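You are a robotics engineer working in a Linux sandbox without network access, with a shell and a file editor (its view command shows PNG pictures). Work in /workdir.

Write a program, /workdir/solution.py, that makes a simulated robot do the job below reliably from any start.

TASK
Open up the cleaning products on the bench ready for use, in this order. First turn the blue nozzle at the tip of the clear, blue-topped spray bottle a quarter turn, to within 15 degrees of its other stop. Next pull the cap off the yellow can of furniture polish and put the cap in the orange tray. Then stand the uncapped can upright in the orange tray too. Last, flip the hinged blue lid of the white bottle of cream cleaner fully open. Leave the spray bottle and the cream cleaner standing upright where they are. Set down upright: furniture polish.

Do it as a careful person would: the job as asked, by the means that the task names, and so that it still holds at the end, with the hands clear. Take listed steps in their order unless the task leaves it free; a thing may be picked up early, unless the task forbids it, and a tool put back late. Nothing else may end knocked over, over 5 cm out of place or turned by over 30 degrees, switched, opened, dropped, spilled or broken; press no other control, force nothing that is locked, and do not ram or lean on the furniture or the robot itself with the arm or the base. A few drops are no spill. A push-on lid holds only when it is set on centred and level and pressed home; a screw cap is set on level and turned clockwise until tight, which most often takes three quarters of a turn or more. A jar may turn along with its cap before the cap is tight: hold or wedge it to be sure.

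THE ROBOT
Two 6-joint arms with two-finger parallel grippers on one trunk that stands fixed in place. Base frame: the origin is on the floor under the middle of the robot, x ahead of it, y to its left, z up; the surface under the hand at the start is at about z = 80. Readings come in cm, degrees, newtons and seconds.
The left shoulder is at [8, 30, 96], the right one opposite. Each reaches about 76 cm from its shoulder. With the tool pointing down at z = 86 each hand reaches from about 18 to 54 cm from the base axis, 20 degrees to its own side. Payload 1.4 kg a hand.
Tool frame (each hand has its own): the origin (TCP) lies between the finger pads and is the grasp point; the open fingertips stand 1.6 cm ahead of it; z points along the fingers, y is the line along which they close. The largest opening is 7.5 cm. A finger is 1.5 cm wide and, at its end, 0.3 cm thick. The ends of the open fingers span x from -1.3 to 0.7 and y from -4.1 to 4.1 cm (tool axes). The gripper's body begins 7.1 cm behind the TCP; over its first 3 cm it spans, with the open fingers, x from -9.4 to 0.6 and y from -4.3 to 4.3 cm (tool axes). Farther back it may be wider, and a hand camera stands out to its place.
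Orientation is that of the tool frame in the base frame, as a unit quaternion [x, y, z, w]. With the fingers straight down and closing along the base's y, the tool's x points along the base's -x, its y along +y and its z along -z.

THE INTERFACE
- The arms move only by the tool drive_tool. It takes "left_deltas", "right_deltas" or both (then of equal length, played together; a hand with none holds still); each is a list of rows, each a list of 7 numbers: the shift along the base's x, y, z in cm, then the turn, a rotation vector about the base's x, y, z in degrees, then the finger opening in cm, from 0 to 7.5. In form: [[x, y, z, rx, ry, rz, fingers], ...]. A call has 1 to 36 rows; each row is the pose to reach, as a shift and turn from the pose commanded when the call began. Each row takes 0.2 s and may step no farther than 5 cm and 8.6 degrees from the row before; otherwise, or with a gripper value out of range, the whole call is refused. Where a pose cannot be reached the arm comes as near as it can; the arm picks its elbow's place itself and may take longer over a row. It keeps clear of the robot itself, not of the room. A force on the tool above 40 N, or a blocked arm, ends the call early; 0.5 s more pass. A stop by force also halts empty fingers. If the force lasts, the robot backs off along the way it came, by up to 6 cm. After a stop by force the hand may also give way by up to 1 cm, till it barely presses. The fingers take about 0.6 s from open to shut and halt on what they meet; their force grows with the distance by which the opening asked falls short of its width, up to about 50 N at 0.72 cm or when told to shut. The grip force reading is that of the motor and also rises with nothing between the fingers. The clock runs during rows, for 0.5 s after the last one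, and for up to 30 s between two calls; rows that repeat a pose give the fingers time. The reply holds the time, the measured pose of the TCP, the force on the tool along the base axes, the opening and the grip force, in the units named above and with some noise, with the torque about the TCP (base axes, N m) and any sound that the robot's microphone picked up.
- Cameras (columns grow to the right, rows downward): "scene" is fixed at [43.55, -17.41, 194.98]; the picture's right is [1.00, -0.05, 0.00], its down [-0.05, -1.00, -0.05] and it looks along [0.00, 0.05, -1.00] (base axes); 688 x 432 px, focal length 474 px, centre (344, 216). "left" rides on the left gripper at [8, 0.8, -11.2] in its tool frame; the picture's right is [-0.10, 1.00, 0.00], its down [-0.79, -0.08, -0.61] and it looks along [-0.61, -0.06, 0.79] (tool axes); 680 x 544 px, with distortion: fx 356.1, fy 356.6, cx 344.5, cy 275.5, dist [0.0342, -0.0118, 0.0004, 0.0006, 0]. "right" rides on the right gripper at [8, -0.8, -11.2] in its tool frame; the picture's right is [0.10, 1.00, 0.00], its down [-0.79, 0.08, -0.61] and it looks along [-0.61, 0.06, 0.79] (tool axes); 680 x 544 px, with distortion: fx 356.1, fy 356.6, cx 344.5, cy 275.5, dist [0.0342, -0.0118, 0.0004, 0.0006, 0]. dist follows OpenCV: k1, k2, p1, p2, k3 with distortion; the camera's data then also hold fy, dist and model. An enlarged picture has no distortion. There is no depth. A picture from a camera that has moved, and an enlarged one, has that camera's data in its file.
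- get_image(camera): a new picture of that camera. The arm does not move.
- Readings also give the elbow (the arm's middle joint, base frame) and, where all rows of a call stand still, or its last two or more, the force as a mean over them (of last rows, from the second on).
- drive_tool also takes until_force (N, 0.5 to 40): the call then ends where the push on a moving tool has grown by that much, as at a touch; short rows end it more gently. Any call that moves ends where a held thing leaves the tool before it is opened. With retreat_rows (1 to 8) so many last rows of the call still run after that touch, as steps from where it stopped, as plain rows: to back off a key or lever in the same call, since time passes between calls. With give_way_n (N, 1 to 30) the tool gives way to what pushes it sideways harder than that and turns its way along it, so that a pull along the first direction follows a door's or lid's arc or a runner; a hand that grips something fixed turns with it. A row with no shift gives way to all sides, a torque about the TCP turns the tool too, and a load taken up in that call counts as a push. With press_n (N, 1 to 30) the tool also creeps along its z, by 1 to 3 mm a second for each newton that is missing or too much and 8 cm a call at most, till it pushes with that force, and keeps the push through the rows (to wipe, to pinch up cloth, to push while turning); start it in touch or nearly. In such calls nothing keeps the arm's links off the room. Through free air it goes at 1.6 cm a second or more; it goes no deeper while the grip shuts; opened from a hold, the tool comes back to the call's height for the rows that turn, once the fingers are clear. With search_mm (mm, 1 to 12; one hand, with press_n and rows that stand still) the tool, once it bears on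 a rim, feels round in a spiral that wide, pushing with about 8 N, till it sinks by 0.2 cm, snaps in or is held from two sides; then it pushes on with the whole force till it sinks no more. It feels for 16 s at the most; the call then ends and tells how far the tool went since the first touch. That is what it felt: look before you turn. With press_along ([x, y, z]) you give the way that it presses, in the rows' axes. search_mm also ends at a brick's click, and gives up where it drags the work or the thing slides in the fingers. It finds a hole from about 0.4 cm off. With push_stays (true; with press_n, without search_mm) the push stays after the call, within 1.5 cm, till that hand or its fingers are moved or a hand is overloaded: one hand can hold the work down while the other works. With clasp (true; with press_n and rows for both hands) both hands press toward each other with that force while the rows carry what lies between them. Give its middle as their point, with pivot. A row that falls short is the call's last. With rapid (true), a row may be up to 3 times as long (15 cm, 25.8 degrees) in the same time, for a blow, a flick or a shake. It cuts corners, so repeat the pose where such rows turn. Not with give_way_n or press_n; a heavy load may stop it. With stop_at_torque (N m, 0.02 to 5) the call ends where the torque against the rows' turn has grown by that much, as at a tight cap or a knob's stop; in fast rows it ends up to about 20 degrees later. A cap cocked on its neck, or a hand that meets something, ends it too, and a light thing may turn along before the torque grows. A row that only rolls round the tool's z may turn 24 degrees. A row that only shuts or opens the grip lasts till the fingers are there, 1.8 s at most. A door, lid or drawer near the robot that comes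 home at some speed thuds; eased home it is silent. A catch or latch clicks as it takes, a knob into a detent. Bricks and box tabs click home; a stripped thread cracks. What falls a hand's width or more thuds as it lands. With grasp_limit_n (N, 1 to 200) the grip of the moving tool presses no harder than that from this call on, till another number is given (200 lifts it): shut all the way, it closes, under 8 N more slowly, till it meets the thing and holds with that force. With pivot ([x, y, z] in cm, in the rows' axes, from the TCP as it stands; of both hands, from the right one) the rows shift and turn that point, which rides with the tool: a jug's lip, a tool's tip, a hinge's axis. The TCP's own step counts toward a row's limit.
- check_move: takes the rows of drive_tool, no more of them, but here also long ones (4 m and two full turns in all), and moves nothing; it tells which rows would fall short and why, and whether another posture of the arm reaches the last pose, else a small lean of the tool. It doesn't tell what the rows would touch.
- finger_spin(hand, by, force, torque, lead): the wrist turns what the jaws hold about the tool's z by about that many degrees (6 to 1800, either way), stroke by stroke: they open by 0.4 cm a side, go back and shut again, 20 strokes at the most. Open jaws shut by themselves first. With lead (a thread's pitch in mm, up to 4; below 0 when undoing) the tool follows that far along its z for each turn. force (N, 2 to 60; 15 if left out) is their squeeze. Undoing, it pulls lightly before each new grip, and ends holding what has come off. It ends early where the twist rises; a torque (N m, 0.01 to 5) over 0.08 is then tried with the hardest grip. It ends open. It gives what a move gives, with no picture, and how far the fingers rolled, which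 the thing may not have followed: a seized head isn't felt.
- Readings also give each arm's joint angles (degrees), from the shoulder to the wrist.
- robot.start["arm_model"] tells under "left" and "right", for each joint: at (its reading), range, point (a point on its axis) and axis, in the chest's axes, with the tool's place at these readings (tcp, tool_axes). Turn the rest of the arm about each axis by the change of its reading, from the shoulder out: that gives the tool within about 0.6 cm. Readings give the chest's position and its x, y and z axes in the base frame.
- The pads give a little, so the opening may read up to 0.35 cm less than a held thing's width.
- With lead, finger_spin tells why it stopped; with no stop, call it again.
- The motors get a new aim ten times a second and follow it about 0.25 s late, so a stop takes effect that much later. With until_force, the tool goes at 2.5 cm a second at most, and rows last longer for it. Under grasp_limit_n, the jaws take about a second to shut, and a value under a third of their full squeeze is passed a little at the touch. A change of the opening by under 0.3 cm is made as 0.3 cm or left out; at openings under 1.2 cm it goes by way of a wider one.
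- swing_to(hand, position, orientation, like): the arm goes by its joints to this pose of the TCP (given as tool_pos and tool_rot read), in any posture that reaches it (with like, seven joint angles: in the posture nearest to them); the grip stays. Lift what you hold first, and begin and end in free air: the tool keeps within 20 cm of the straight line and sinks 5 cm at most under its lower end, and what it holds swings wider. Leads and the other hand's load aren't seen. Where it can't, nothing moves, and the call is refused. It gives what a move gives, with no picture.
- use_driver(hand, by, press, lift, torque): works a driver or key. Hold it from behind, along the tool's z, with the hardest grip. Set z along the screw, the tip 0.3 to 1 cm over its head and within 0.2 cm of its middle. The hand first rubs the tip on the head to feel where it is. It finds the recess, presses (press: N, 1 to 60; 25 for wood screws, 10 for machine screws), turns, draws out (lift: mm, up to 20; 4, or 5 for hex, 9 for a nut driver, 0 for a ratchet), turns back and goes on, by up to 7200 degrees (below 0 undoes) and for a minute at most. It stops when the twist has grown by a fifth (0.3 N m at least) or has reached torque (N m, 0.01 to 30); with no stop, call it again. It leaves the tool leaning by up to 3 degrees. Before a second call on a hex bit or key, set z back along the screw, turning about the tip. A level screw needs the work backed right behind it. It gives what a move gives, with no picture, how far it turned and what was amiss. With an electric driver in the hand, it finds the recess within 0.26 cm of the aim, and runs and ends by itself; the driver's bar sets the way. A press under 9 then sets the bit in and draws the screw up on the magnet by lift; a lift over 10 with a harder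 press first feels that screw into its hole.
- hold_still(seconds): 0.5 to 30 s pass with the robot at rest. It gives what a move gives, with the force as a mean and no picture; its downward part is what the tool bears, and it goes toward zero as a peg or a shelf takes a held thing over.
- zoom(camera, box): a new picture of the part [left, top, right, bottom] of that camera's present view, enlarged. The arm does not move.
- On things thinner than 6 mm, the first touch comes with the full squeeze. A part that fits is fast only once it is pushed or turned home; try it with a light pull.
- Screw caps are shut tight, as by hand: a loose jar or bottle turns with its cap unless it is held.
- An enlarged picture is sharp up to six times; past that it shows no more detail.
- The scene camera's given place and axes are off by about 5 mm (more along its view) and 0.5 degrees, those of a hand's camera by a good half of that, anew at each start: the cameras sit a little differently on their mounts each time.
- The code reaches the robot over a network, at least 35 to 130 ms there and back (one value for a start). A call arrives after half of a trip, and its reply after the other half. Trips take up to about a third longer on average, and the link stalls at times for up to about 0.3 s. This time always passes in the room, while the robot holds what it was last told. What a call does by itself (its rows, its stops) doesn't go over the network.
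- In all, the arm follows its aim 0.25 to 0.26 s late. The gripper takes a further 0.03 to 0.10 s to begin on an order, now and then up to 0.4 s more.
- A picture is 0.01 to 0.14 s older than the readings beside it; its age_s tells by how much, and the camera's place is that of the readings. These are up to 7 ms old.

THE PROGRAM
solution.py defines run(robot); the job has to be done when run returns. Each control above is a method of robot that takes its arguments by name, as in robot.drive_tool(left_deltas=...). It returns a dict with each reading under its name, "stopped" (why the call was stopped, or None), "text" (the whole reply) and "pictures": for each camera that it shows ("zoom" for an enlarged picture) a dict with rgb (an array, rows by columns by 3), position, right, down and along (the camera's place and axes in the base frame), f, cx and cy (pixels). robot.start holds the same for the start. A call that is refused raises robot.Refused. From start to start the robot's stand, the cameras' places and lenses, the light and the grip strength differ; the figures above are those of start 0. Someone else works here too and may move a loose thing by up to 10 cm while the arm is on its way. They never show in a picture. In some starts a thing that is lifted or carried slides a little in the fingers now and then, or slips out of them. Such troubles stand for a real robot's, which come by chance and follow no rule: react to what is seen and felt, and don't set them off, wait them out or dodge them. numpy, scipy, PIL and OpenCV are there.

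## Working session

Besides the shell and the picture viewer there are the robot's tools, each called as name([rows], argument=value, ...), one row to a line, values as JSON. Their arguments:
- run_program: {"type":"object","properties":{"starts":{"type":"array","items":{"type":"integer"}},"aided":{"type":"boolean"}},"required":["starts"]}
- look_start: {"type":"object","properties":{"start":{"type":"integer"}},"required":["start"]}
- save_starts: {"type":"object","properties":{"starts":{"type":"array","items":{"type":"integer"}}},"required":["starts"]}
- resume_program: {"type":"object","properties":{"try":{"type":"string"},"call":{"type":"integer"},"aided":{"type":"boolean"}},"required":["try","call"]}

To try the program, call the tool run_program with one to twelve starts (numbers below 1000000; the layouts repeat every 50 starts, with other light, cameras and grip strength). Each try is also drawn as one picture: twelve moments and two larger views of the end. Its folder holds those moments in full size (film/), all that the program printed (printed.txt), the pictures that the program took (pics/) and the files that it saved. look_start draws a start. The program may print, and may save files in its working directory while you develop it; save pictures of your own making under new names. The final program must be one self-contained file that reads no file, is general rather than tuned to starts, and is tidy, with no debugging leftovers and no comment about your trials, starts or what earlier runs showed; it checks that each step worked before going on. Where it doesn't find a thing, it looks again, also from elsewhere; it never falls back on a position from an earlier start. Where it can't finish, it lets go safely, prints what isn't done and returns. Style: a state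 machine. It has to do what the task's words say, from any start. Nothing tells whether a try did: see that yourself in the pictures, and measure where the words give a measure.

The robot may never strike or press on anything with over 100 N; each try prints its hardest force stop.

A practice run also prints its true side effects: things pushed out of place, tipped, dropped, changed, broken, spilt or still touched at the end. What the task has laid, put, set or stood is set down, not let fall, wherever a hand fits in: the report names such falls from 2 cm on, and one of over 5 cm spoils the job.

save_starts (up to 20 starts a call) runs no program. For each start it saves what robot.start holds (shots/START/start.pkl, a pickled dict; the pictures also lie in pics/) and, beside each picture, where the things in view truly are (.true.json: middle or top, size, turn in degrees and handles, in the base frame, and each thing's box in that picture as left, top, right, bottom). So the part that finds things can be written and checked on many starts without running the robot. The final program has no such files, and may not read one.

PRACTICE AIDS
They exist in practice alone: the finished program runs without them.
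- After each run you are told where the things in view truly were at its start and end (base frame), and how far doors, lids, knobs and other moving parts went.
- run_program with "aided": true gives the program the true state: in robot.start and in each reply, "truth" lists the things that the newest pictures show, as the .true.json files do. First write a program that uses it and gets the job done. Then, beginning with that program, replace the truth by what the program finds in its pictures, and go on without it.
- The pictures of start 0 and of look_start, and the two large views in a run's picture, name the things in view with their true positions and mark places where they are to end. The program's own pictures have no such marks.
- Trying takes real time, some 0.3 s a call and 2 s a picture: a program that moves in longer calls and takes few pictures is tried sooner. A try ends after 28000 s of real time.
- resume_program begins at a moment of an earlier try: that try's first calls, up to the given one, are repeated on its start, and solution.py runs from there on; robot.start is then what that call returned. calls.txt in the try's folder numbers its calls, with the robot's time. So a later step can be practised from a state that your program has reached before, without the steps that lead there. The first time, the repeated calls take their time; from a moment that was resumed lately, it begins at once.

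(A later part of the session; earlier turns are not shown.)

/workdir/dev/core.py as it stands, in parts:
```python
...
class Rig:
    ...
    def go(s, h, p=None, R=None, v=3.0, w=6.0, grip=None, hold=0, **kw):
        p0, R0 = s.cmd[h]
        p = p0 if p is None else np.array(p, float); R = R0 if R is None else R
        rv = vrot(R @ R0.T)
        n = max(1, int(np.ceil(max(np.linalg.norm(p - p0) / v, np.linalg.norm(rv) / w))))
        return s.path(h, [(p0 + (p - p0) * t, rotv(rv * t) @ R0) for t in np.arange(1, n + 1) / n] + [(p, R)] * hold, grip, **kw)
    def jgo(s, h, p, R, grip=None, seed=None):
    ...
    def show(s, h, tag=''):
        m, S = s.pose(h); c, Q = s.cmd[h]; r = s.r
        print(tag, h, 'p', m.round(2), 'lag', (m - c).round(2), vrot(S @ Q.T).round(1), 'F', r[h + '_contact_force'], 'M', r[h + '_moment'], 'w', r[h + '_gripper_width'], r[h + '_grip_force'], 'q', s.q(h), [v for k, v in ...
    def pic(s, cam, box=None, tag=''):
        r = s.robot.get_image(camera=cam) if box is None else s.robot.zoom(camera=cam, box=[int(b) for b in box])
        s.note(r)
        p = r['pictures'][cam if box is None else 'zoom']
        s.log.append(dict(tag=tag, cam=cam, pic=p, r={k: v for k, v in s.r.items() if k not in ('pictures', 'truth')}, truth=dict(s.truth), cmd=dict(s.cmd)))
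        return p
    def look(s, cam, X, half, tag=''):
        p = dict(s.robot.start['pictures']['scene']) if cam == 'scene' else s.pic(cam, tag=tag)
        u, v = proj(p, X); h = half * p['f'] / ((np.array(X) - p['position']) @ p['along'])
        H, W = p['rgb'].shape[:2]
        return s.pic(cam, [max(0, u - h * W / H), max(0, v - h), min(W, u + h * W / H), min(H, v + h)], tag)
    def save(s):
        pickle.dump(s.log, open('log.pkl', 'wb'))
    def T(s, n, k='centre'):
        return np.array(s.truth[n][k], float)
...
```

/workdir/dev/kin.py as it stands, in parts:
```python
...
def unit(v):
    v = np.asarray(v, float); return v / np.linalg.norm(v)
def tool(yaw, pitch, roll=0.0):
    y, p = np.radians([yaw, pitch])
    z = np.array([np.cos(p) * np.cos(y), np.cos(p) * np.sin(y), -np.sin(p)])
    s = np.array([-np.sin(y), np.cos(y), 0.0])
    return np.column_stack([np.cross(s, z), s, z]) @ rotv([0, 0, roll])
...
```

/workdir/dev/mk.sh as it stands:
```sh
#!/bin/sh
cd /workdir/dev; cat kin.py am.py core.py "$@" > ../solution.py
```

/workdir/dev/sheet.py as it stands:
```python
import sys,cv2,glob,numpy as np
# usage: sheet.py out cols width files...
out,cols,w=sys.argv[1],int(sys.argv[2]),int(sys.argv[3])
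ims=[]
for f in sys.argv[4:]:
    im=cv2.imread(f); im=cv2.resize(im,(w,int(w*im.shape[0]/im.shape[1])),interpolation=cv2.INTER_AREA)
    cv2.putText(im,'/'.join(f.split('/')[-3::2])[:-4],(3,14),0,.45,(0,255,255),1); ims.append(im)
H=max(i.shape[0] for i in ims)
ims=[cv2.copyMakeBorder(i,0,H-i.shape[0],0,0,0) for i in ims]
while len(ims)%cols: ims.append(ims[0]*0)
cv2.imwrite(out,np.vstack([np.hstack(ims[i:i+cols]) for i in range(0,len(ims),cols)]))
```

View /workdir/pics/s.png

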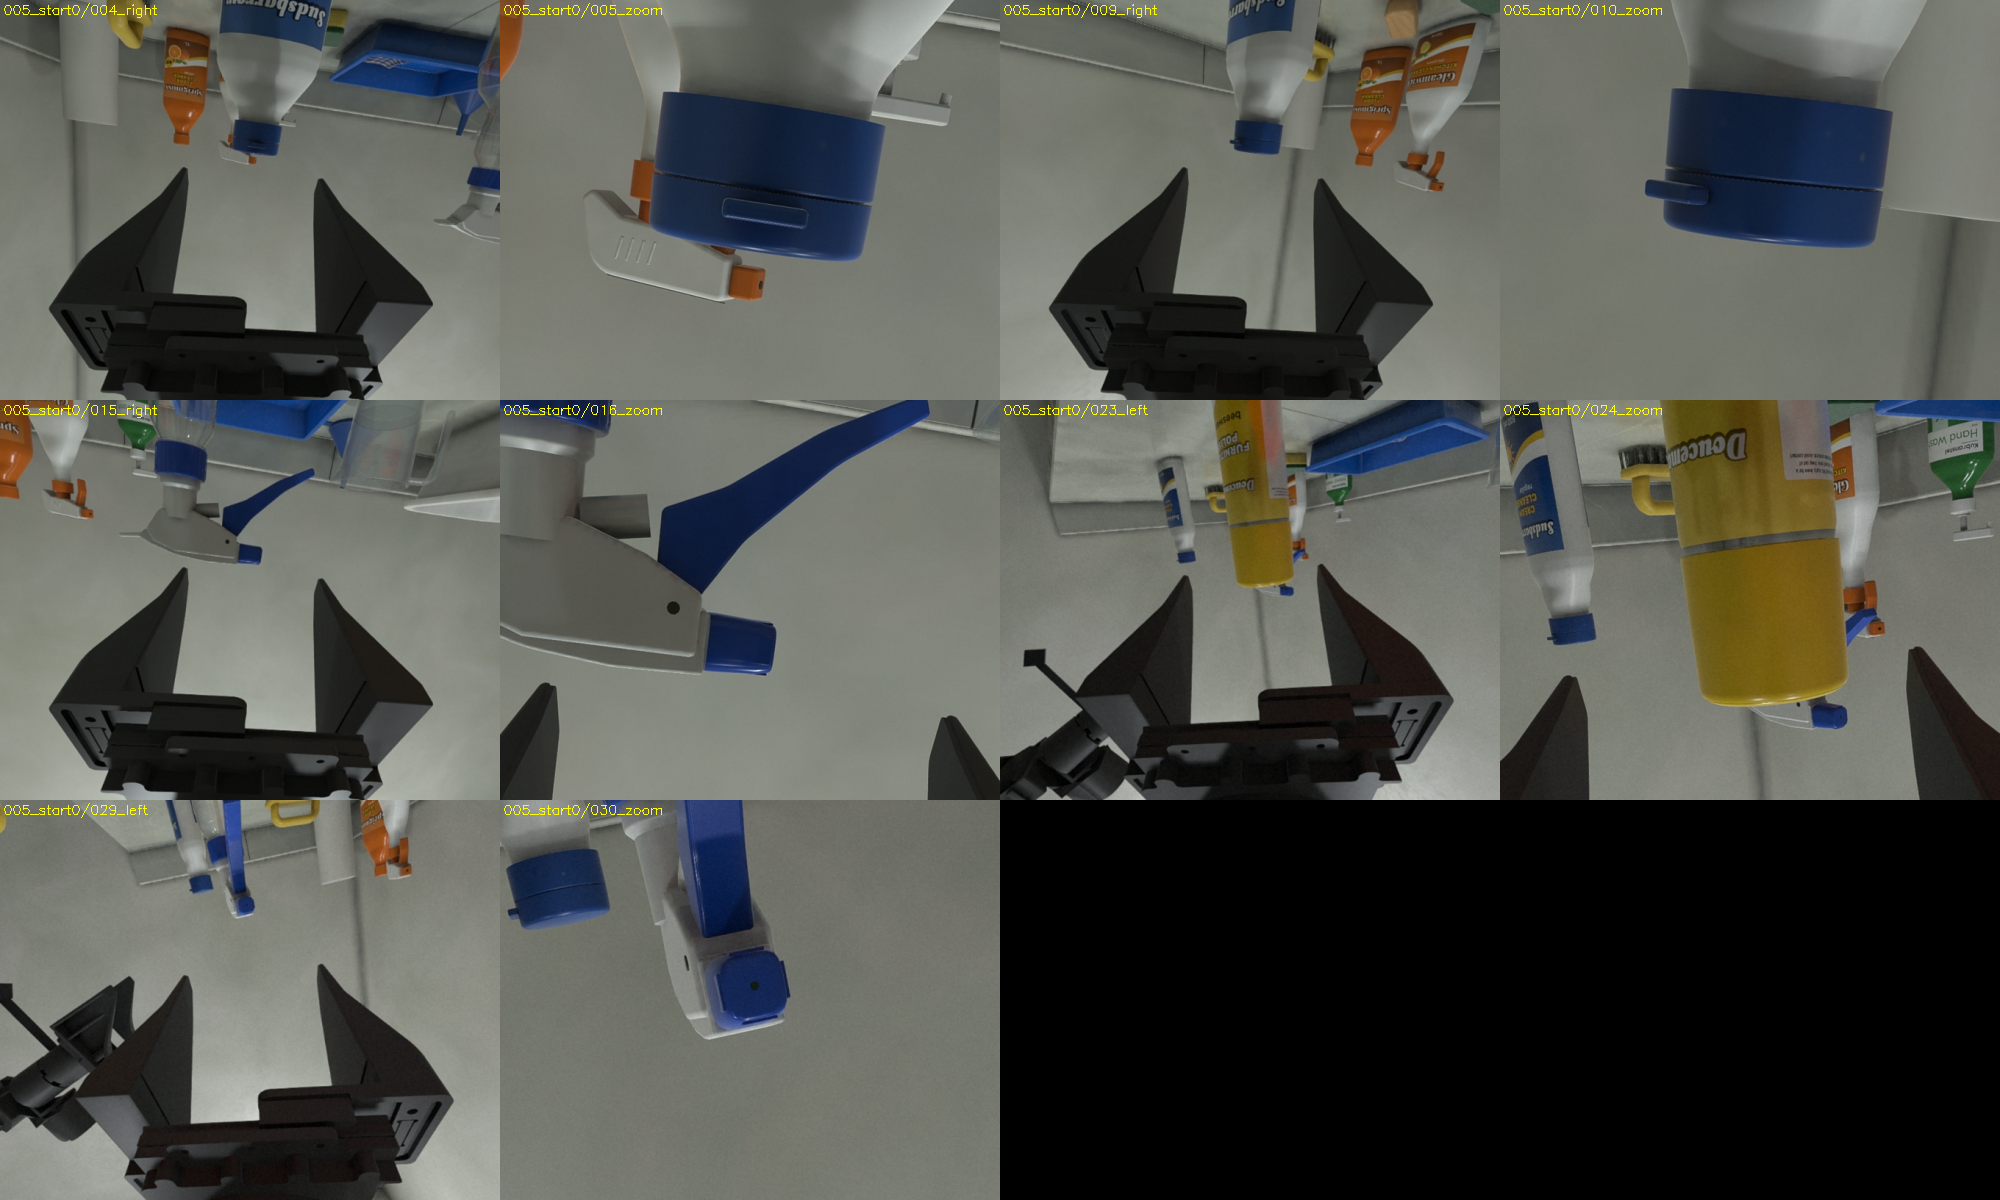

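```bash
cd /workdir; cat > dev/ov.py <<'E'
import pickle,sys,cv2,numpy as np
def proj(p, X):
    d = np.array(X) - p['position']
    z = d @ p['along']
    return np.array([p['cx'] + p['f'] * (d @ p['right']) / z, p['cy'] + p['f'] * (d @ p['down']) / z])
L=pickle.load(open(sys.argv[1]+'/log.pkl','rb'))
ims=[]
for e in L:
    p=e['pic']
    if p['f']<600: continue
    im=p['rgb'][:,:,::-1].copy()
    for n,k in (('blue nozzle','centre'),('cream cleaner flip lid','centre'),('lid','centre')):
        X=np.array(e['truth'][n][k]); u=proj(p,X)
        if 0<u[0]<680 and 0<u[1]<544:
            z=(X-p['position'])@p['along']
            print(e['tag'],n,u.round(),'f',p['f'],'z',z.round(2),'px/cm',(p['f']/z).round(1))
            cv2.drawMarker(im,tuple(u.astype(int)),(0,255,0),0,20,1)
    for i in range(0,680,50): cv2.line(im,(i,0),(i,8 if i%100 else 16),(0,255,255)); cv2.line(im,(0,i),(8 if i%100 else 16,i),(0,255,255))
    ims.append(cv2.resize(im,(680,544)))
cv2.imwrite('pics/s.png',np.vstack([np.hstack(ims[:3]),np.hstack(ims[3:5]+[ims[0]*0])]))
E
python3 dev/ov.py runs/005_start0
```

```text
lid front cream cleaner flip lid [334. 350.] f 1672.1 z 21.73 px/cm 76.9
lid side cream cleaner flip lid [335. 351.] f 1660.1 z 21.62 px/cm 76.8
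noz side blue nozzle [332. 381.] f 1051.9 z 19.69 px/cm 53.4
cap blue nozzle [439. 473.] f 914.7 z 41.42 px/cm 22.1
cap cream cleaner flip lid [ 94. 351.] f 914.7 z 61.49 px/cm 14.9
cap lid [348. 350.] f 914.7 z 23.93 px/cm 38.2
noz front blue nozzle [354. 347.] f 1535.8 z 22.86 px/cm 67.2
noz front cream cleaner flip lid [109. 189.] f 1535.8 z 48.87 px/cm 31.4
```

View /workdir/pics/s.png

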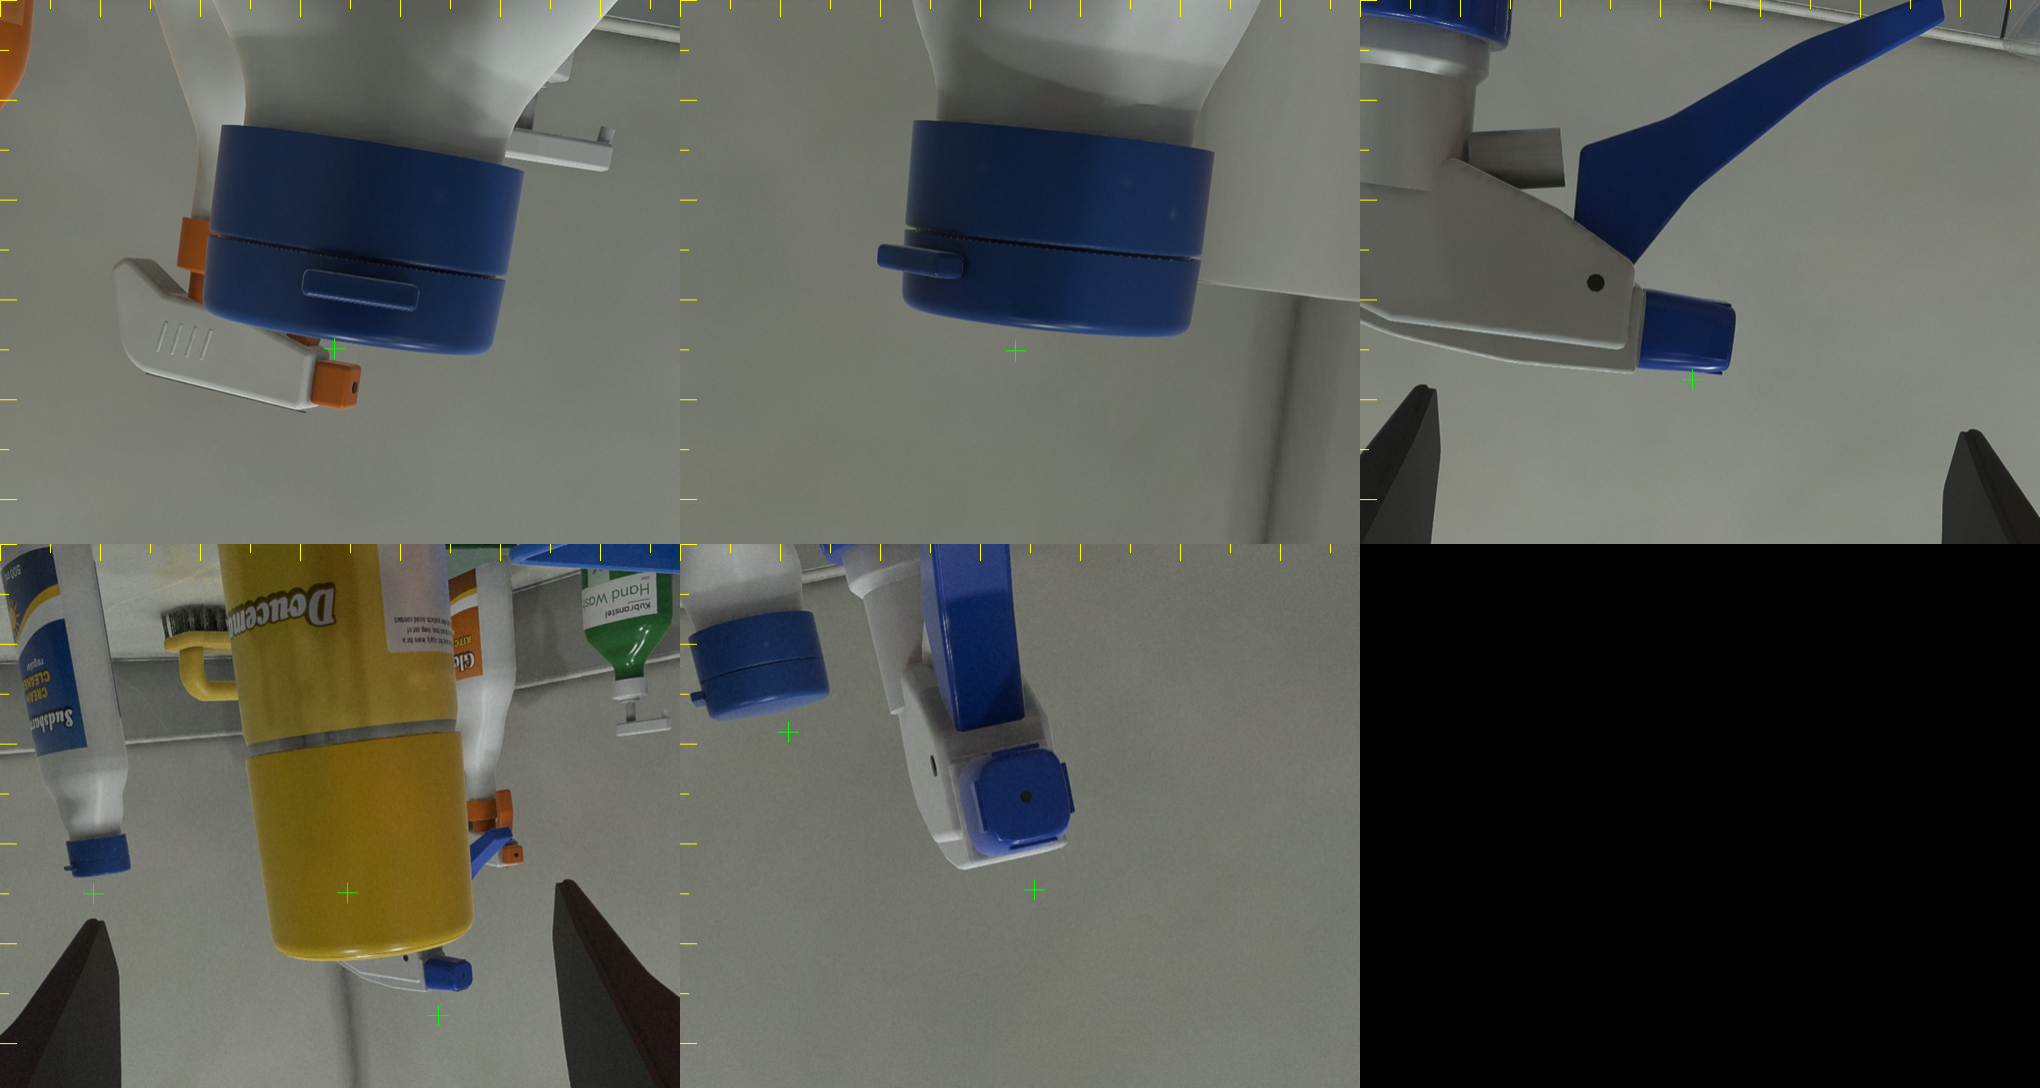

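```bash
cd /workdir/dev; cat > e2.py <<'E'
def run(robot):
    g = Rig(robot)
    g.go('right', [32, -30, 100], tool(0, 75)); g.go('left', [32, 30, 100], tool(0, 75))
    g.jgo('right', [42, -25, 118], tool(0, 25)); g.jgo('left', [42, 25, 118], tool(0, 25))
    X = np.array([42, -5, 120.])
    Rl = tool(-60, 30)
    c = Rl @ np.array([8, 0, -11.2]); ray = Rl @ unit([-.35, 0, .9])
    g.jgo('left', X - ray * 32 - c, Rl); g.show('left')
    for roll, grip in ((0, 0), (90, 0), (90, 3), (-90, 7.5)):
        g.jgo('right', X, tool(30, 0, roll), grip=grip); g.go('right', hold=4); g.show('right')
        g.look('left', X - tool(30, 0)[:, 2] * 2.5, 5, 'r%d' % roll)
    g.save()
E
./mk.sh e2.py; cat > last.sh <<'E'
#!/bin/sh
ls -d /workdir/runs/*_start* | sort -V | tail -${1:-1}
E
chmod +x last.sh
```

```text
(no output)
```

run_program(starts=[0])

```text
start 0: the program ran to its end; ended at 29 s after 21 calls; force stops 0; side effects: none; picture: runs/006_start0/film.png
truly, at the start (base frame, cm): blue nozzle middle [60.0, -9.6, 106.4], turned to 0.0 degrees (shut 0.0, open 90.0); furniture polish can middle [47.0, 1.0, 89.7], turned -90.0 degrees; tray top [53.0, 20.0, 80.4], turned 0.0 degrees; cream cleaner flip lid middle [57.0, -39.0, 101.0], turned to -0.0 degrees (shut 0.0, open 150.0); plastic tray middle [53.0, 20.0, 82.6], turned 0.0 degrees; cream cleaner middle [57.0, -39.0, 90.3], turned -90.0 degrees; checked cloth middle [58.4, 21.0, 80.7], its own corners [[64.6, 27.7, 80.9], [64.2, 28.0, 81.0], [64.4, 26.2, 81.3], [63.9, 26.1, 81.3]], 26% lying open; blue-topped spray bottle middle [60.0, -15.0, 90.7], turned -90.0 degrees; spray head middle [60.0, -14.8, 94.1], turned -90.0 degrees; lid middle [47.0, 1.0, 99.0], turned -90.0 degrees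; blue trigger middle [60.0, -9.5, 102.8], turned to -0.0 degrees (shut 0.0, open 30.0); top drawer middle [64.0, 37.0, 68.6], slid to 0.0 (shut 0.0, open 47.5); second drawer middle [64.0, 37.0, 56.4], slid to 0.0 (shut 0.0, open 47.5); sponge middle [84.0, -31.0, 81.6]
truly, at the end (base frame, cm): blue nozzle middle [60.0, -9.6, 106.4], turned to 0.0 degrees (shut 0.0, open 90.0); furniture polish can middle [47.0, 1.0, 89.7], turned -90.0 degrees; tray top [53.0, 20.0, 80.4], turned 0.0 degrees; cream cleaner flip lid middle [57.0, -39.0, 101.0], turned to -0.0 degrees (shut 0.0, open 150.0); lid middle [47.0, 1.0, 99.0], turned -90.0 degrees; blue trigger middle [60.0, -9.5, 102.8], turned to -0.0 degrees (shut 0.0, open 30.0); spray head middle [60.0, -14.8, 94.1], turned -90.0 degrees; blue-topped spray bottle middle [60.0, -15.0, 90.7], turned -90.0 degrees
truly, parts that move: blue nozzle turns from 0 (shut) to 90 (open) degrees: 0 at the start, 0 to 0 on the way, 0 at the end; cream cleaner flip lid turns from 0 (shut) to 150 (open) degrees: -0 at the start, -0 to -0 on the way, -0 at the end; blue trigger turns from 0 (shut) to 30 (open) degrees: -0 at the start, -0 to -0 on the way, -0 at the end; top drawer slides from 0 (shut) to 475 (open) mm: 0 at the start, 0 to 0 on the way, 0 at the end; second drawer slides from 0 (shut) to 475 (open) mm: 0 at the start, 0 to 0 on the way, 0 at the end
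 left p [ 33.13  10.86 126.2 ] lag [0.1  0.33 0.01] [ 0.  -0.3  0.8] F [2.4, 0.5, 4.6] M [0.01, 0.04, -0.02] w 7.51 0.1 q [ 22.6  -1.3  52.   74.8  58.9 -20.5] []
 right p [ 41.89  -5.3  120.2 ] lag [-0.11 -0.3   0.2 ] [ 0.3  0.2 -0.2] F [0.4, 0.2, 1.0] M [-0.03, 0.06, 0.01] w 0.0 36.1 q [ 37.4 -16.2 112.6  -6.3  97.6   0.3] []
 right p [ 42.16  -4.96 119.71] lag [ 0.16  0.04 -0.29] [-0.3  0.3  0. ] F [1.1, 1.4, -0.8] M [-0.01, -0.02, -0.04] w 0.0 36.1 q [ 28.4 -16.2 123.3 -16.7  88.4  89.8] []
 right p [ 42.13  -4.95 119.78] lag [ 0.13  0.05 -0.22] [-0.2  0.  -0. ] F [1.8, 0.7, 1.5] M [-0.08, 0.05, 0.0] w 3.01 0.1 q [ 28.4 -16.2 123.4 -17.   88.4  89.8] []
 right p [ 41.9   -5.08 119.56] lag [-0.08 -0.09 -0.44] [-0.2  0.4  0. ] F [-0.7, -1.4, -1.9] M [0.02, 0.04, 0.04] w 7.45 0.1 q [ 46.6 -14.2 122.2 -17.6 106.6 -89.8] []
```

```bash
cd /workdir; R=$(dev/last.sh); F=($(ls $R/pics/*.png | grep -v 000_)); python3 dev/sheet.py pics/s.png 3 680 ${F[0]} ${F[1]} ${F[3]} ${F[4]} ${F[5]} ${F[7]}; cat ${F[1]%png}json
```

```text
{"position": [26.8, 22.95, 124.77], "right": [0.8792, 0.4678, 0.0905], "down": [-0.1432, 0.0784, 0.9866], "along": [0.4544, -0.8803, 0.1359], "f": 1685.2, "cx": 483.8, "cy": 752.2, "age_s": 0.025}
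```

View /workdir/pics/s.png

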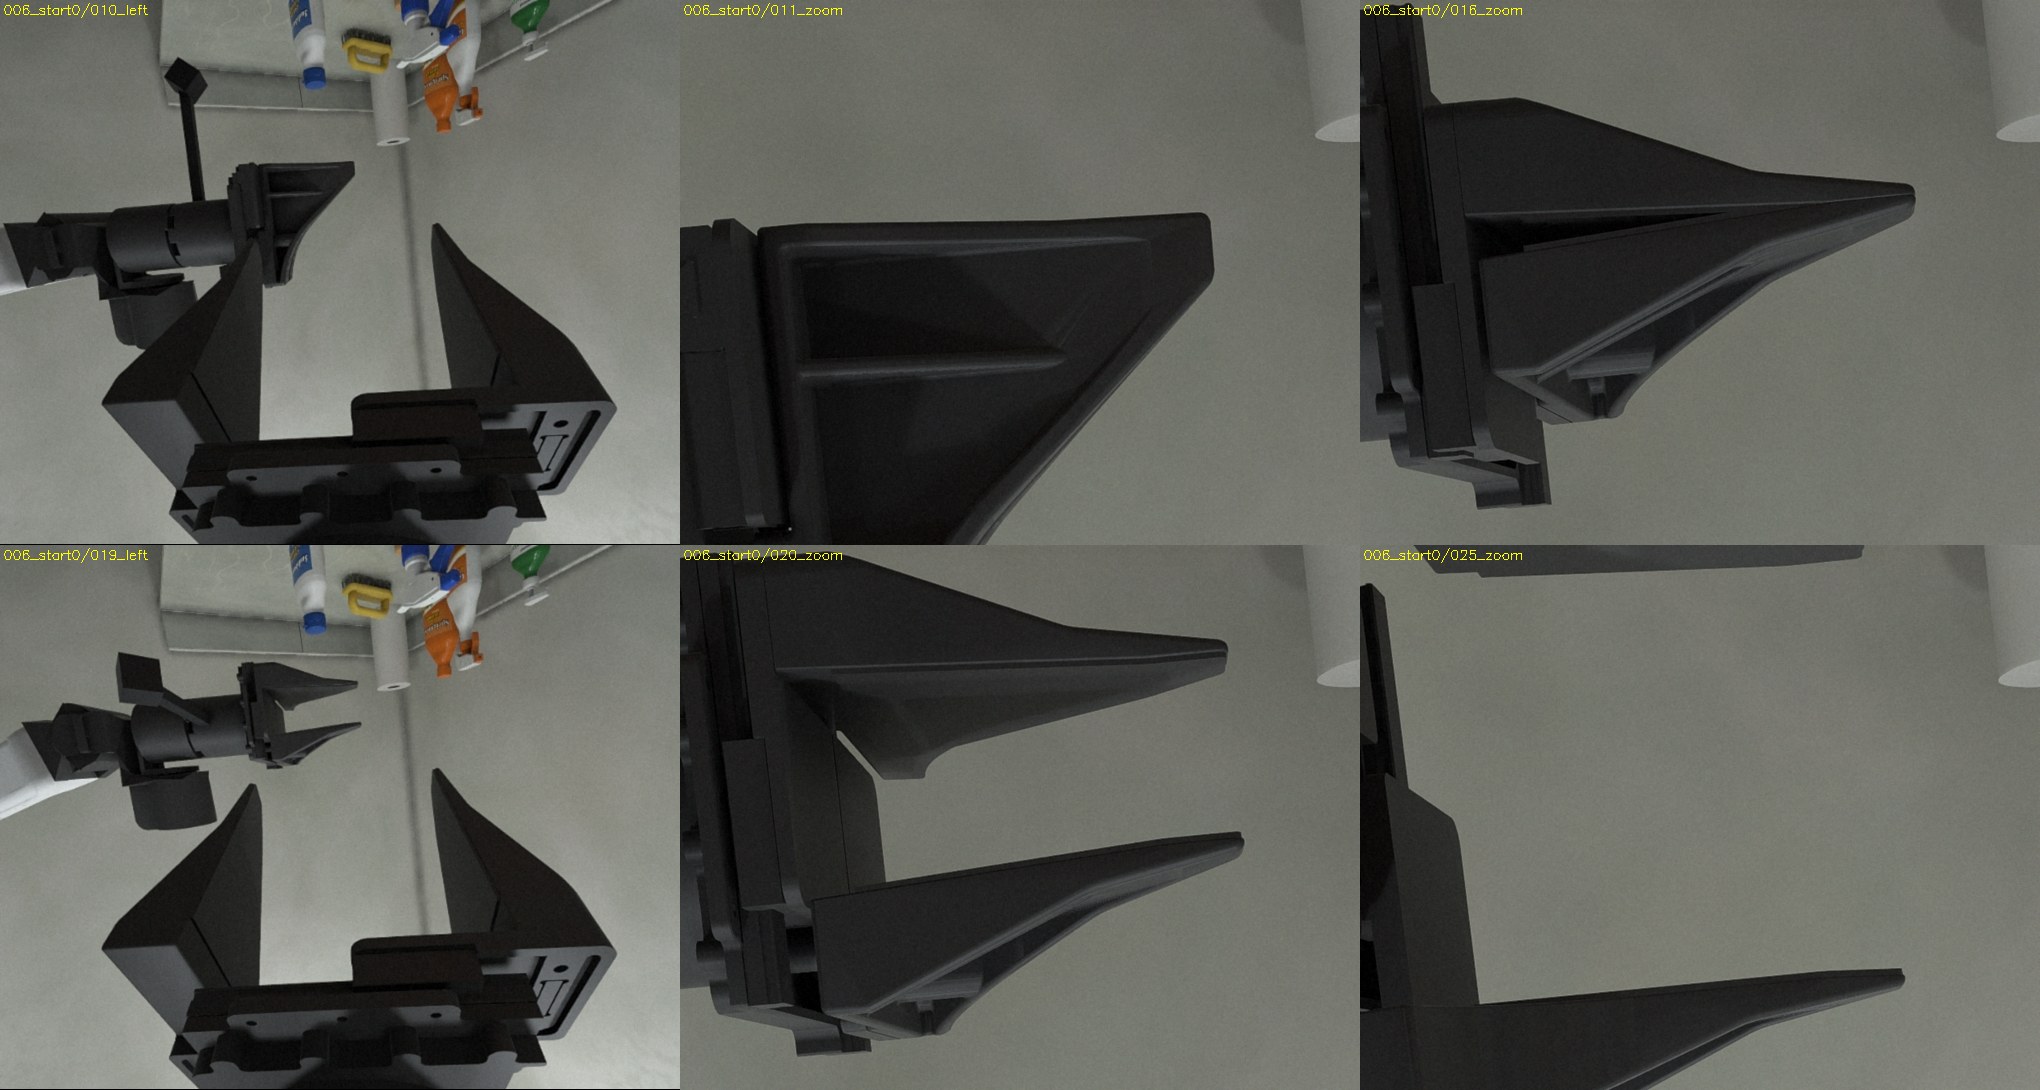

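```bash
cd /workdir/dev; cat > tips.py <<'E'
from kin import *
import pickle,cv2
out={'left':[],'right':[]}
for s in range(40):
    d=pickle.load(open(f'../shots/{s}/start.pkl','rb'))
    for h in out:
        p=d['pictures'][h]; im=cv2.GaussianBlur(p['rgb'],(0,0),1).astype(float).max(2)
        row=[]
        for x0,x1 in ((225,285),(405,465)):
            sub=im[205:300,x0:x1]; bg=np.median(sub[:10]); fg=np.percentile(sub,10)
            m=(sub<(bg+fg)/2).astype(np.uint8)
            n,l,st,_=cv2.connectedComponentsWithStats(m); k=1+st[1:,4].argmax()
            ys,xs=np.nonzero(l==k); t=ys.min()
            row+=[xs[ys<=t+3].mean()+x0,t+205]
        R=Rot.from_quat(d[h+'_tool_rot']).as_matrix()
        out[h].append(row+list(R.T@(p['position']-d[h+'_tool_pos']))+list(R.T@p['along'])+[p['f'],p['cx'],p['cy']])
np.set_printoptions(precision=2,suppress=True,linewidth=200)
for h in out:
    a=np.array(out[h]); print(h,np.median(a,0),'\n',1.48*np.median(abs(a-np.median(a,0)),0)); print(a[:8,:4])
E
python3 tips.py
```

```text
left [247.66 238.   437.22 220.5    8.02   0.78 -11.13  -0.61  -0.06   0.79 356.1  344.5  275.5 ] 
 [4.57 5.92 4.24 5.18 0.04 0.06 0.01 0.   0.   0.   0.   0.   0.  ]
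[[251.32 239.   436.56 223.  ]
 [245.27 241.   436.23 224.  ]
 [250.5  233.   447.33 216.  ]
 [245.   234.   406.   208.  ]
 [246.52 238.   436.09 219.  ]
 [247.45 244.   432.   226.  ]
 [251.38 244.   440.23 227.  ]
 [242.84 248.   434.73 231.  ]]
right [247.34 222.   439.   239.     8.01  -0.81 -11.21  -0.61   0.06   0.79 356.1  344.5  275.5 ] 
 [6.3  4.44 4.64 4.44 0.06 0.07 0.02 0.   0.   0.   0.   0.   0.  ]
[[250.13 228.   436.36 243.  ]
 [253.12 232.   434.38 248.  ]
 [246.77 220.   437.25 236.  ]
 [245.   226.   440.04 244.  ]
 [247.21 225.   435.87 241.  ]
 [247.48 215.   438.72 232.  ]
 [251.33 220.   437.41 238.  ]
 [248.42 228.   440.33 244.  ]]
```

```bash
cd /workdir/dev; cat > e3.py <<'E'
def run(robot):
    g = Rig(robot)
    noz = g.T('blue nozzle'); lid = g.T('cream cleaner flip lid'); cap = g.T('lid')
    g.go('right', [28, -33, 102], tool(0, 65)); g.go('left', [28, 33, 102], tool(0, 65))
    g.jgo('right', [31, -42, 108], tool(-25, 25)); g.jgo('left', [28, 48, 108], tool(40, 25))
    g.pic('scene', tag='scene')
    g.look('scene', lid, 6, 's lid'); g.look('scene', noz + [0, -3, -2], 10, 's noz'); g.look('scene', cap, 7, 's cap')
    for h in ('left', 'right'):
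        g.pic(h, [215, 130, 475, 338], 'tips')
    def view(h, X, R, d, half, tag):
        c = R @ np.array([8, 0, -11.2]); ray = R @ unit([-.42, 0, .9])
        p = X - ray * d - c
        g.jgo(h, p, R)
        g.look(h, X, half, tag)
    h = 'right'
    view(h, lid + [0, 0, -1], tool(0, 25), 22, 3.5, 'lid front')
    view(h, lid + [0, 0, -1], tool(-35, 25), 22, 3.5, 'lid side')
    g.jgo(h, [42, -25, 112], tool(0, 25))
    view(h, noz + [0, 0, -1], tool(5, 25), 20, 3, 'noz side')
    g.jgo(h, [42, -25, 112], tool(0, 25))
    h = 'left'
    g.jgo(h, [40, 25, 112], tool(-30, 25))
    view(h, cap + [0, 0, -2], tool(-40, 25), 24, 7, 'cap')
    g.save()
E
./mk.sh e3.py
```

```text
(no output)
```

run_program(starts=[0,1,2,9], aided=true)

```text
start 0: the program ran to its end; ended at 24 s after 25 calls; force stops 0; side effects: none; picture: runs/007_start0/film.png
truly, at the start (base frame, cm): blue nozzle middle [60.0, -9.6, 106.4], turned to 0.0 degrees (shut 0.0, open 90.0); furniture polish can middle [47.0, 1.0, 89.7], turned -90.0 degrees; tray top [53.0, 20.0, 80.4], turned 0.0 degrees; cream cleaner flip lid middle [57.0, -39.0, 101.0], turned to -0.0 degrees (shut 0.0, open 150.0); plastic tray middle [53.0, 20.0, 82.6], turned 0.0 degrees; cream cleaner middle [57.0, -39.0, 90.3], turned -90.0 degrees; checked cloth middle [58.4, 21.0, 80.7], its own corners [[64.6, 27.7, 80.9], [64.2, 28.0, 81.0], [64.4, 26.2, 81.3], [63.9, 26.1, 81.3]], 26% lying open; blue-topped spray bottle middle [60.0, -15.0, 90.7], turned -90.0 degrees; spray head middle [60.0, -14.8, 94.1], turned -90.0 degrees; lid middle [47.0, 1.0, 99.0], turned -90.0 degrees; blue trigger middle [60.0, -9.5, 102.8], turned to -0.0 degrees (shut 0.0, open 30.0); top drawer middle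 [64.0, 37.0, 68.6], slid to 0.0 (shut 0.0, open 47.5); second drawer middle [64.0, 37.0, 56.4], slid to 0.0 (shut 0.0, open 47.5); sponge middle [84.0, -31.0, 81.6]
truly, at the end (base frame, cm): blue nozzle middle [60.0, -9.6, 106.4], turned to 0.0 degrees (shut 0.0, open 90.0); furniture polish can middle [47.0, 1.0, 89.7], turned -90.0 degrees; tray top [53.0, 20.0, 80.4], turned 0.0 degrees; cream cleaner flip lid middle [57.0, -39.0, 101.0], turned to -0.0 degrees (shut 0.0, open 150.0); lid middle [47.0, 1.0, 99.0], turned -90.0 degrees; spray head middle [60.0, -14.8, 94.1], turned -90.0 degrees; blue trigger middle [60.0, -9.5, 102.8], turned to -0.0 degrees (shut 0.0, open 30.0); plastic tray middle [53.0, 20.0, 82.6], turned 0.0 degrees; checked cloth middle [58.4, 21.0, 80.7], its own corners [[64.6, 27.7, 80.9], [64.2, 28.0, 81.0], [64.4, 26.2, 81.3], [63.9, 26.1, 81.3]], 26% lying open; cream cleaner middle [57.0, -39.0, 90.3], turned -90.0 degrees; blue-topped spray bottle middle [60.0, -15.0, 90.7], turned -90.0 degrees
truly, parts that move: blue nozzle turns from 0 (shut) to 90 (open) degrees: 0 at the start, 0 to 0 on the way, 0 at the end; cream cleaner flip lid turns from 0 (shut) to 150 (open) degrees: -0 at the start, -0 to -0 on the way, -0 at the end; blue trigger turns from 0 (shut) to 30 (open) degrees: -0 at the start, -0 to -0 on the way, -0 at the end; top drawer slides from 0 (shut) to 475 (open) mm: 0 at the start, 0 to 0 on the way, 0 at the end; second drawer slides from 0 (shut) to 475 (open) mm: 0 at the start, 0 to 0 on the way, 0 at the end

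start 1: the program ran to its end; ended at 24 s after 25 calls; force stops 0; side effects: none; picture: runs/007_start1/film.png
truly, at the start (base frame, cm): blue nozzle middle [65.0, -9.6, 106.4], turned to 0.0 degrees (shut 0.0, open 90.0); furniture polish can middle [52.0, 1.0, 89.7], turned -90.0 degrees; tray top [58.0, 20.0, 80.4], turned 0.0 degrees; cream cleaner flip lid middle [62.0, -39.0, 101.0], turned to -0.0 degrees (shut 0.0, open 150.0); plastic tray middle [58.0, 20.0, 82.6], turned 0.0 degrees; cream cleaner middle [62.0, -39.0, 90.3], turned -90.0 degrees; checked cloth middle [63.4, 21.0, 80.7], its own corners [[69.6, 27.7, 80.9], [69.2, 28.0, 81.0], [69.4, 26.2, 81.3], [68.9, 26.1, 81.3]], 26% lying open; blue-topped spray bottle middle [65.0, -15.0, 90.7], turned -90.0 degrees; lid middle [52.0, 1.0, 99.0], turned -90.0 degrees; spray head middle [65.0, -14.8, 94.1], turned -90.0 degrees; blue trigger middle [65.0, -9.5, 102.8], turned to -0.0 degrees (shut 0.0, open 30.0); top drawer middle [69.0, 37.0, 68.6], slid to 0.0 (shut 0.0, open 47.5); second drawer middle [69.0, 37.0, 56.4], slid to 0.0 (shut 0.0, open 47.5)
truly, at the end (base frame, cm): blue nozzle middle [65.0, -9.6, 106.4], turned to 0.0 degrees (shut 0.0, open 90.0); furniture polish can middle [52.0, 1.0, 89.7], turned -90.0 degrees; tray top [58.0, 20.0, 80.4], turned 0.0 degrees; cream cleaner flip lid middle [62.0, -39.0, 101.0], turned to -0.0 degrees (shut 0.0, open 150.0); lid middle [52.0, 1.0, 99.0], turned -90.0 degrees; plastic tray middle [58.0, 20.0, 82.6], turned 0.0 degrees; spray head middle [65.0, -14.8, 94.1], turned -90.0 degrees; blue trigger middle [65.0, -9.5, 102.8], turned to -0.0 degrees (shut 0.0, open 30.0); checked cloth middle [63.4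, 21.0, 80.7], its own corners [[69.6, 27.7, 80.9], [69.2, 28.0, 81.0], [69.4, 26.2, 81.3], [68.9, 26.1, 81.3]], 26% lying open; cream cleaner middle [62.0, -39.0, 90.3], turned -90.0 degrees; blue-topped spray bottle middle [65.0, -15.0, 90.7], turned -90.0 degrees
truly, parts that move: blue nozzle turns from 0 (shut) to 90 (open) degrees: 0 at the start, 0 to 0 on the way, 0 at the end; cream cleaner flip lid turns from 0 (shut) to 150 (open) degrees: -0 at the start, -0 to -0 on the way, -0 at the end; blue trigger turns from 0 (shut) to 30 (open) degrees: -0 at the start, -0 to -0 on the way, -0 at the end; top drawer slides from 0 (shut) to 475 (open) mm: 0 at the start, 0 to 0 on the way, 0 at the end; second drawer slides from 0 (shut) to 475 (open) mm: 0 at the start, 0 to 0 on the way, 0 at the end

start 2: the program ran to its end; ended at 24 s after 25 calls; force stops 0; side effects: none; picture: runs/007_start2/film.png
truly, at the start (base frame, cm): blue nozzle middle [55.0, -4.6, 106.4], turned to 0.0 degrees (shut 0.0, open 90.0); furniture polish can middle [42.0, 6.0, 89.7], turned -90.0 degrees; tray top [48.0, 25.0, 80.4], turned 0.0 degrees; cream cleaner flip lid middle [52.0, -34.0, 101.0], turned to -0.0 degrees (shut 0.0, open 150.0); plastic tray middle [48.0, 25.0, 82.6], turned 0.0 degrees; cream cleaner middle [52.0, -34.0, 90.3], turned -90.0 degrees; checked cloth middle [53.4, 26.0, 80.7], its own corners [[59.6, 32.7, 80.9], [59.2, 33.0, 81.0], [59.4, 31.2, 81.3], [58.9, 31.1, 81.3]], 26% lying open; blue-topped spray bottle middle [55.0, -10.0, 90.7], turned -90.0 degrees; lid middle [42.0, 6.0, 99.0], turned -90.0 degrees; spray head middle [55.0, -9.8, 94.1], turned -90.0 degrees; blue trigger middle [55.0, -4.5, 102.8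], turned to -0.0 degrees (shut 0.0, open 30.0); sponge middle [79.0, -26.0, 81.6]; nail brush middle [80.0, -39.0, 81.7], turned -20.0 degrees; measuring jug middle [82.5, 20.0, 87.2], turned 110.0 degrees
truly, at the end (base frame, cm): blue nozzle middle [55.0, -4.6, 106.4], turned to 0.0 degrees (shut 0.0, open 90.0); furniture polish can middle [42.0, 6.0, 89.7], turned -90.0 degrees; tray top [48.0, 25.0, 80.4], turned 0.0 degrees; cream cleaner flip lid middle [52.0, -34.0, 101.0], turned to -0.0 degrees (shut 0.0, open 150.0); lid middle [42.0, 6.0, 99.0], turned -90.0 degrees; spray head middle [55.0, -9.8, 94.1], turned -90.0 degrees; plastic tray middle [48.0, 25.0, 82.6], turned 0.0 degrees; blue trigger middle [55.0, -4.5, 102.8], turned to -0.0 degrees (shut 0.0, open 30.0); cream cleaner middle [52.0, -34.0, 90.3], turned -90.0 degrees; checked cloth middle [53.4, 26.0, 80.7], its own corners [[59.6, 32.7, 80.9], [59.2, 33.0, 81.0], [59.4, 31.2, 81.3], [58.9, 31.1, 81.3]], 26% lying open; blue-topped spray bottle middle [55.0, -10.0, 90.7], turned -90.0 degrees
truly, parts that move: blue nozzle turns from 0 (shut) to 90 (open) degrees: 0 at the start, 0 to 0 on the way, 0 at the end; cream cleaner flip lid turns from 0 (shut) to 150 (open) degrees: -0 at the start, -0 to -0 on the way, -0 at the end; blue trigger turns from 0 (shut) to 30 (open) degrees: -0 at the start, -0 to -0 on the way, -0 at the end

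start 9: the program ran to its end; ended at 24 s after 25 calls; force stops 0; side effects: none; picture: runs/007_start9/film.png
truly, at the start (base frame, cm): blue nozzle middle [55.0, 0.4, 106.4], turned to 0.0 degrees (shut 0.0, open 90.0); furniture polish can middle [42.0, 11.0, 89.7], turned -90.0 degrees; tray top [48.0, 30.0, 80.4], turned 0.0 degrees; cream cleaner flip lid middle [52.0, -29.0, 101.0], turned to -0.0 degrees (shut 0.0, open 150.0); plastic tray middle [48.0, 30.0, 82.6], turned 0.0 degrees; checked cloth middle [53.4, 31.0, 80.7], its own corners [[59.6, 37.7, 80.9], [59.2, 38.0, 81.0], [59.4, 36.2, 81.3], [58.9, 36.1, 81.3]], 26% lying open; cream cleaner middle [52.0, -29.0, 90.3], turned -90.0 degrees; lid middle [42.0, 11.0, 99.0], turned -90.0 degrees; blue-topped spray bottle middle [55.0, -5.0, 90.7], turned -90.0 degrees; blue trigger middle [55.0, 0.5, 102.8], turned to -0.0 degrees (shut 0.0, open 30.0); spray head middle [55.0, -4.8, 94.1], turned -90.0 degrees; second drawer middle [59.0, 47.0, 56.4], slid to 0.0 (shut 0.0, open 47.5); measuring jug middle [82.5, 25.0, 87.2], turned 110.0 degrees
truly, at the end (base frame, cm): blue nozzle middle [55.0, 0.4, 106.4], turned to 0.0 degrees (shut 0.0, open 90.0); furniture polish can middle [42.0, 11.0, 89.7], turned -90.0 degrees; tray top [48.0, 30.0, 80.4], turned 0.0 degrees; cream cleaner flip lid middle [52.0, -29.0, 101.0], turned to -0.0 degrees (shut 0.0, open 150.0); lid middle [42.0, 11.0, 99.0], turned -90.0 degrees; cream cleaner middle [52.0, -29.0, 90.3], turned -90.0 degrees; spray head middle [55.0, -4.8, 94.1], turned -90.0 degrees; plastic tray middle [48.0, 30.0, 82.6], turned 0.0 degrees; blue trigger middle [55.0, 0.5, 102.8], turned to -0.0 degrees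 (shut 0.0, open 30.0); checked cloth middle [53.4, 31.0, 80.7], its own corners [[59.6, 37.7, 80.9], [59.2, 38.0, 81.0], [59.4, 36.2, 81.3], [58.9, 36.1, 81.3]], 26% lying open; blue-topped spray bottle middle [55.0, -5.0, 90.7], turned -90.0 degrees
truly, parts that move: blue nozzle turns from 0 (shut) to 90 (open) degrees: 0 at the start, 0 to 0 on the way, 0 at the end; cream cleaner flip lid turns from 0 (shut) to 150 (open) degrees: -0 at the start, -0 to -0 on the way, -0 at the end; blue trigger turns from 0 (shut) to 30 (open) degrees: -0 at the start, -0 to -0 on the way, -0 at the end; second drawer slides from 0 (shut) to 475 (open) mm: 0 at the start, 0 to 0 on the way, 0 at the end
```

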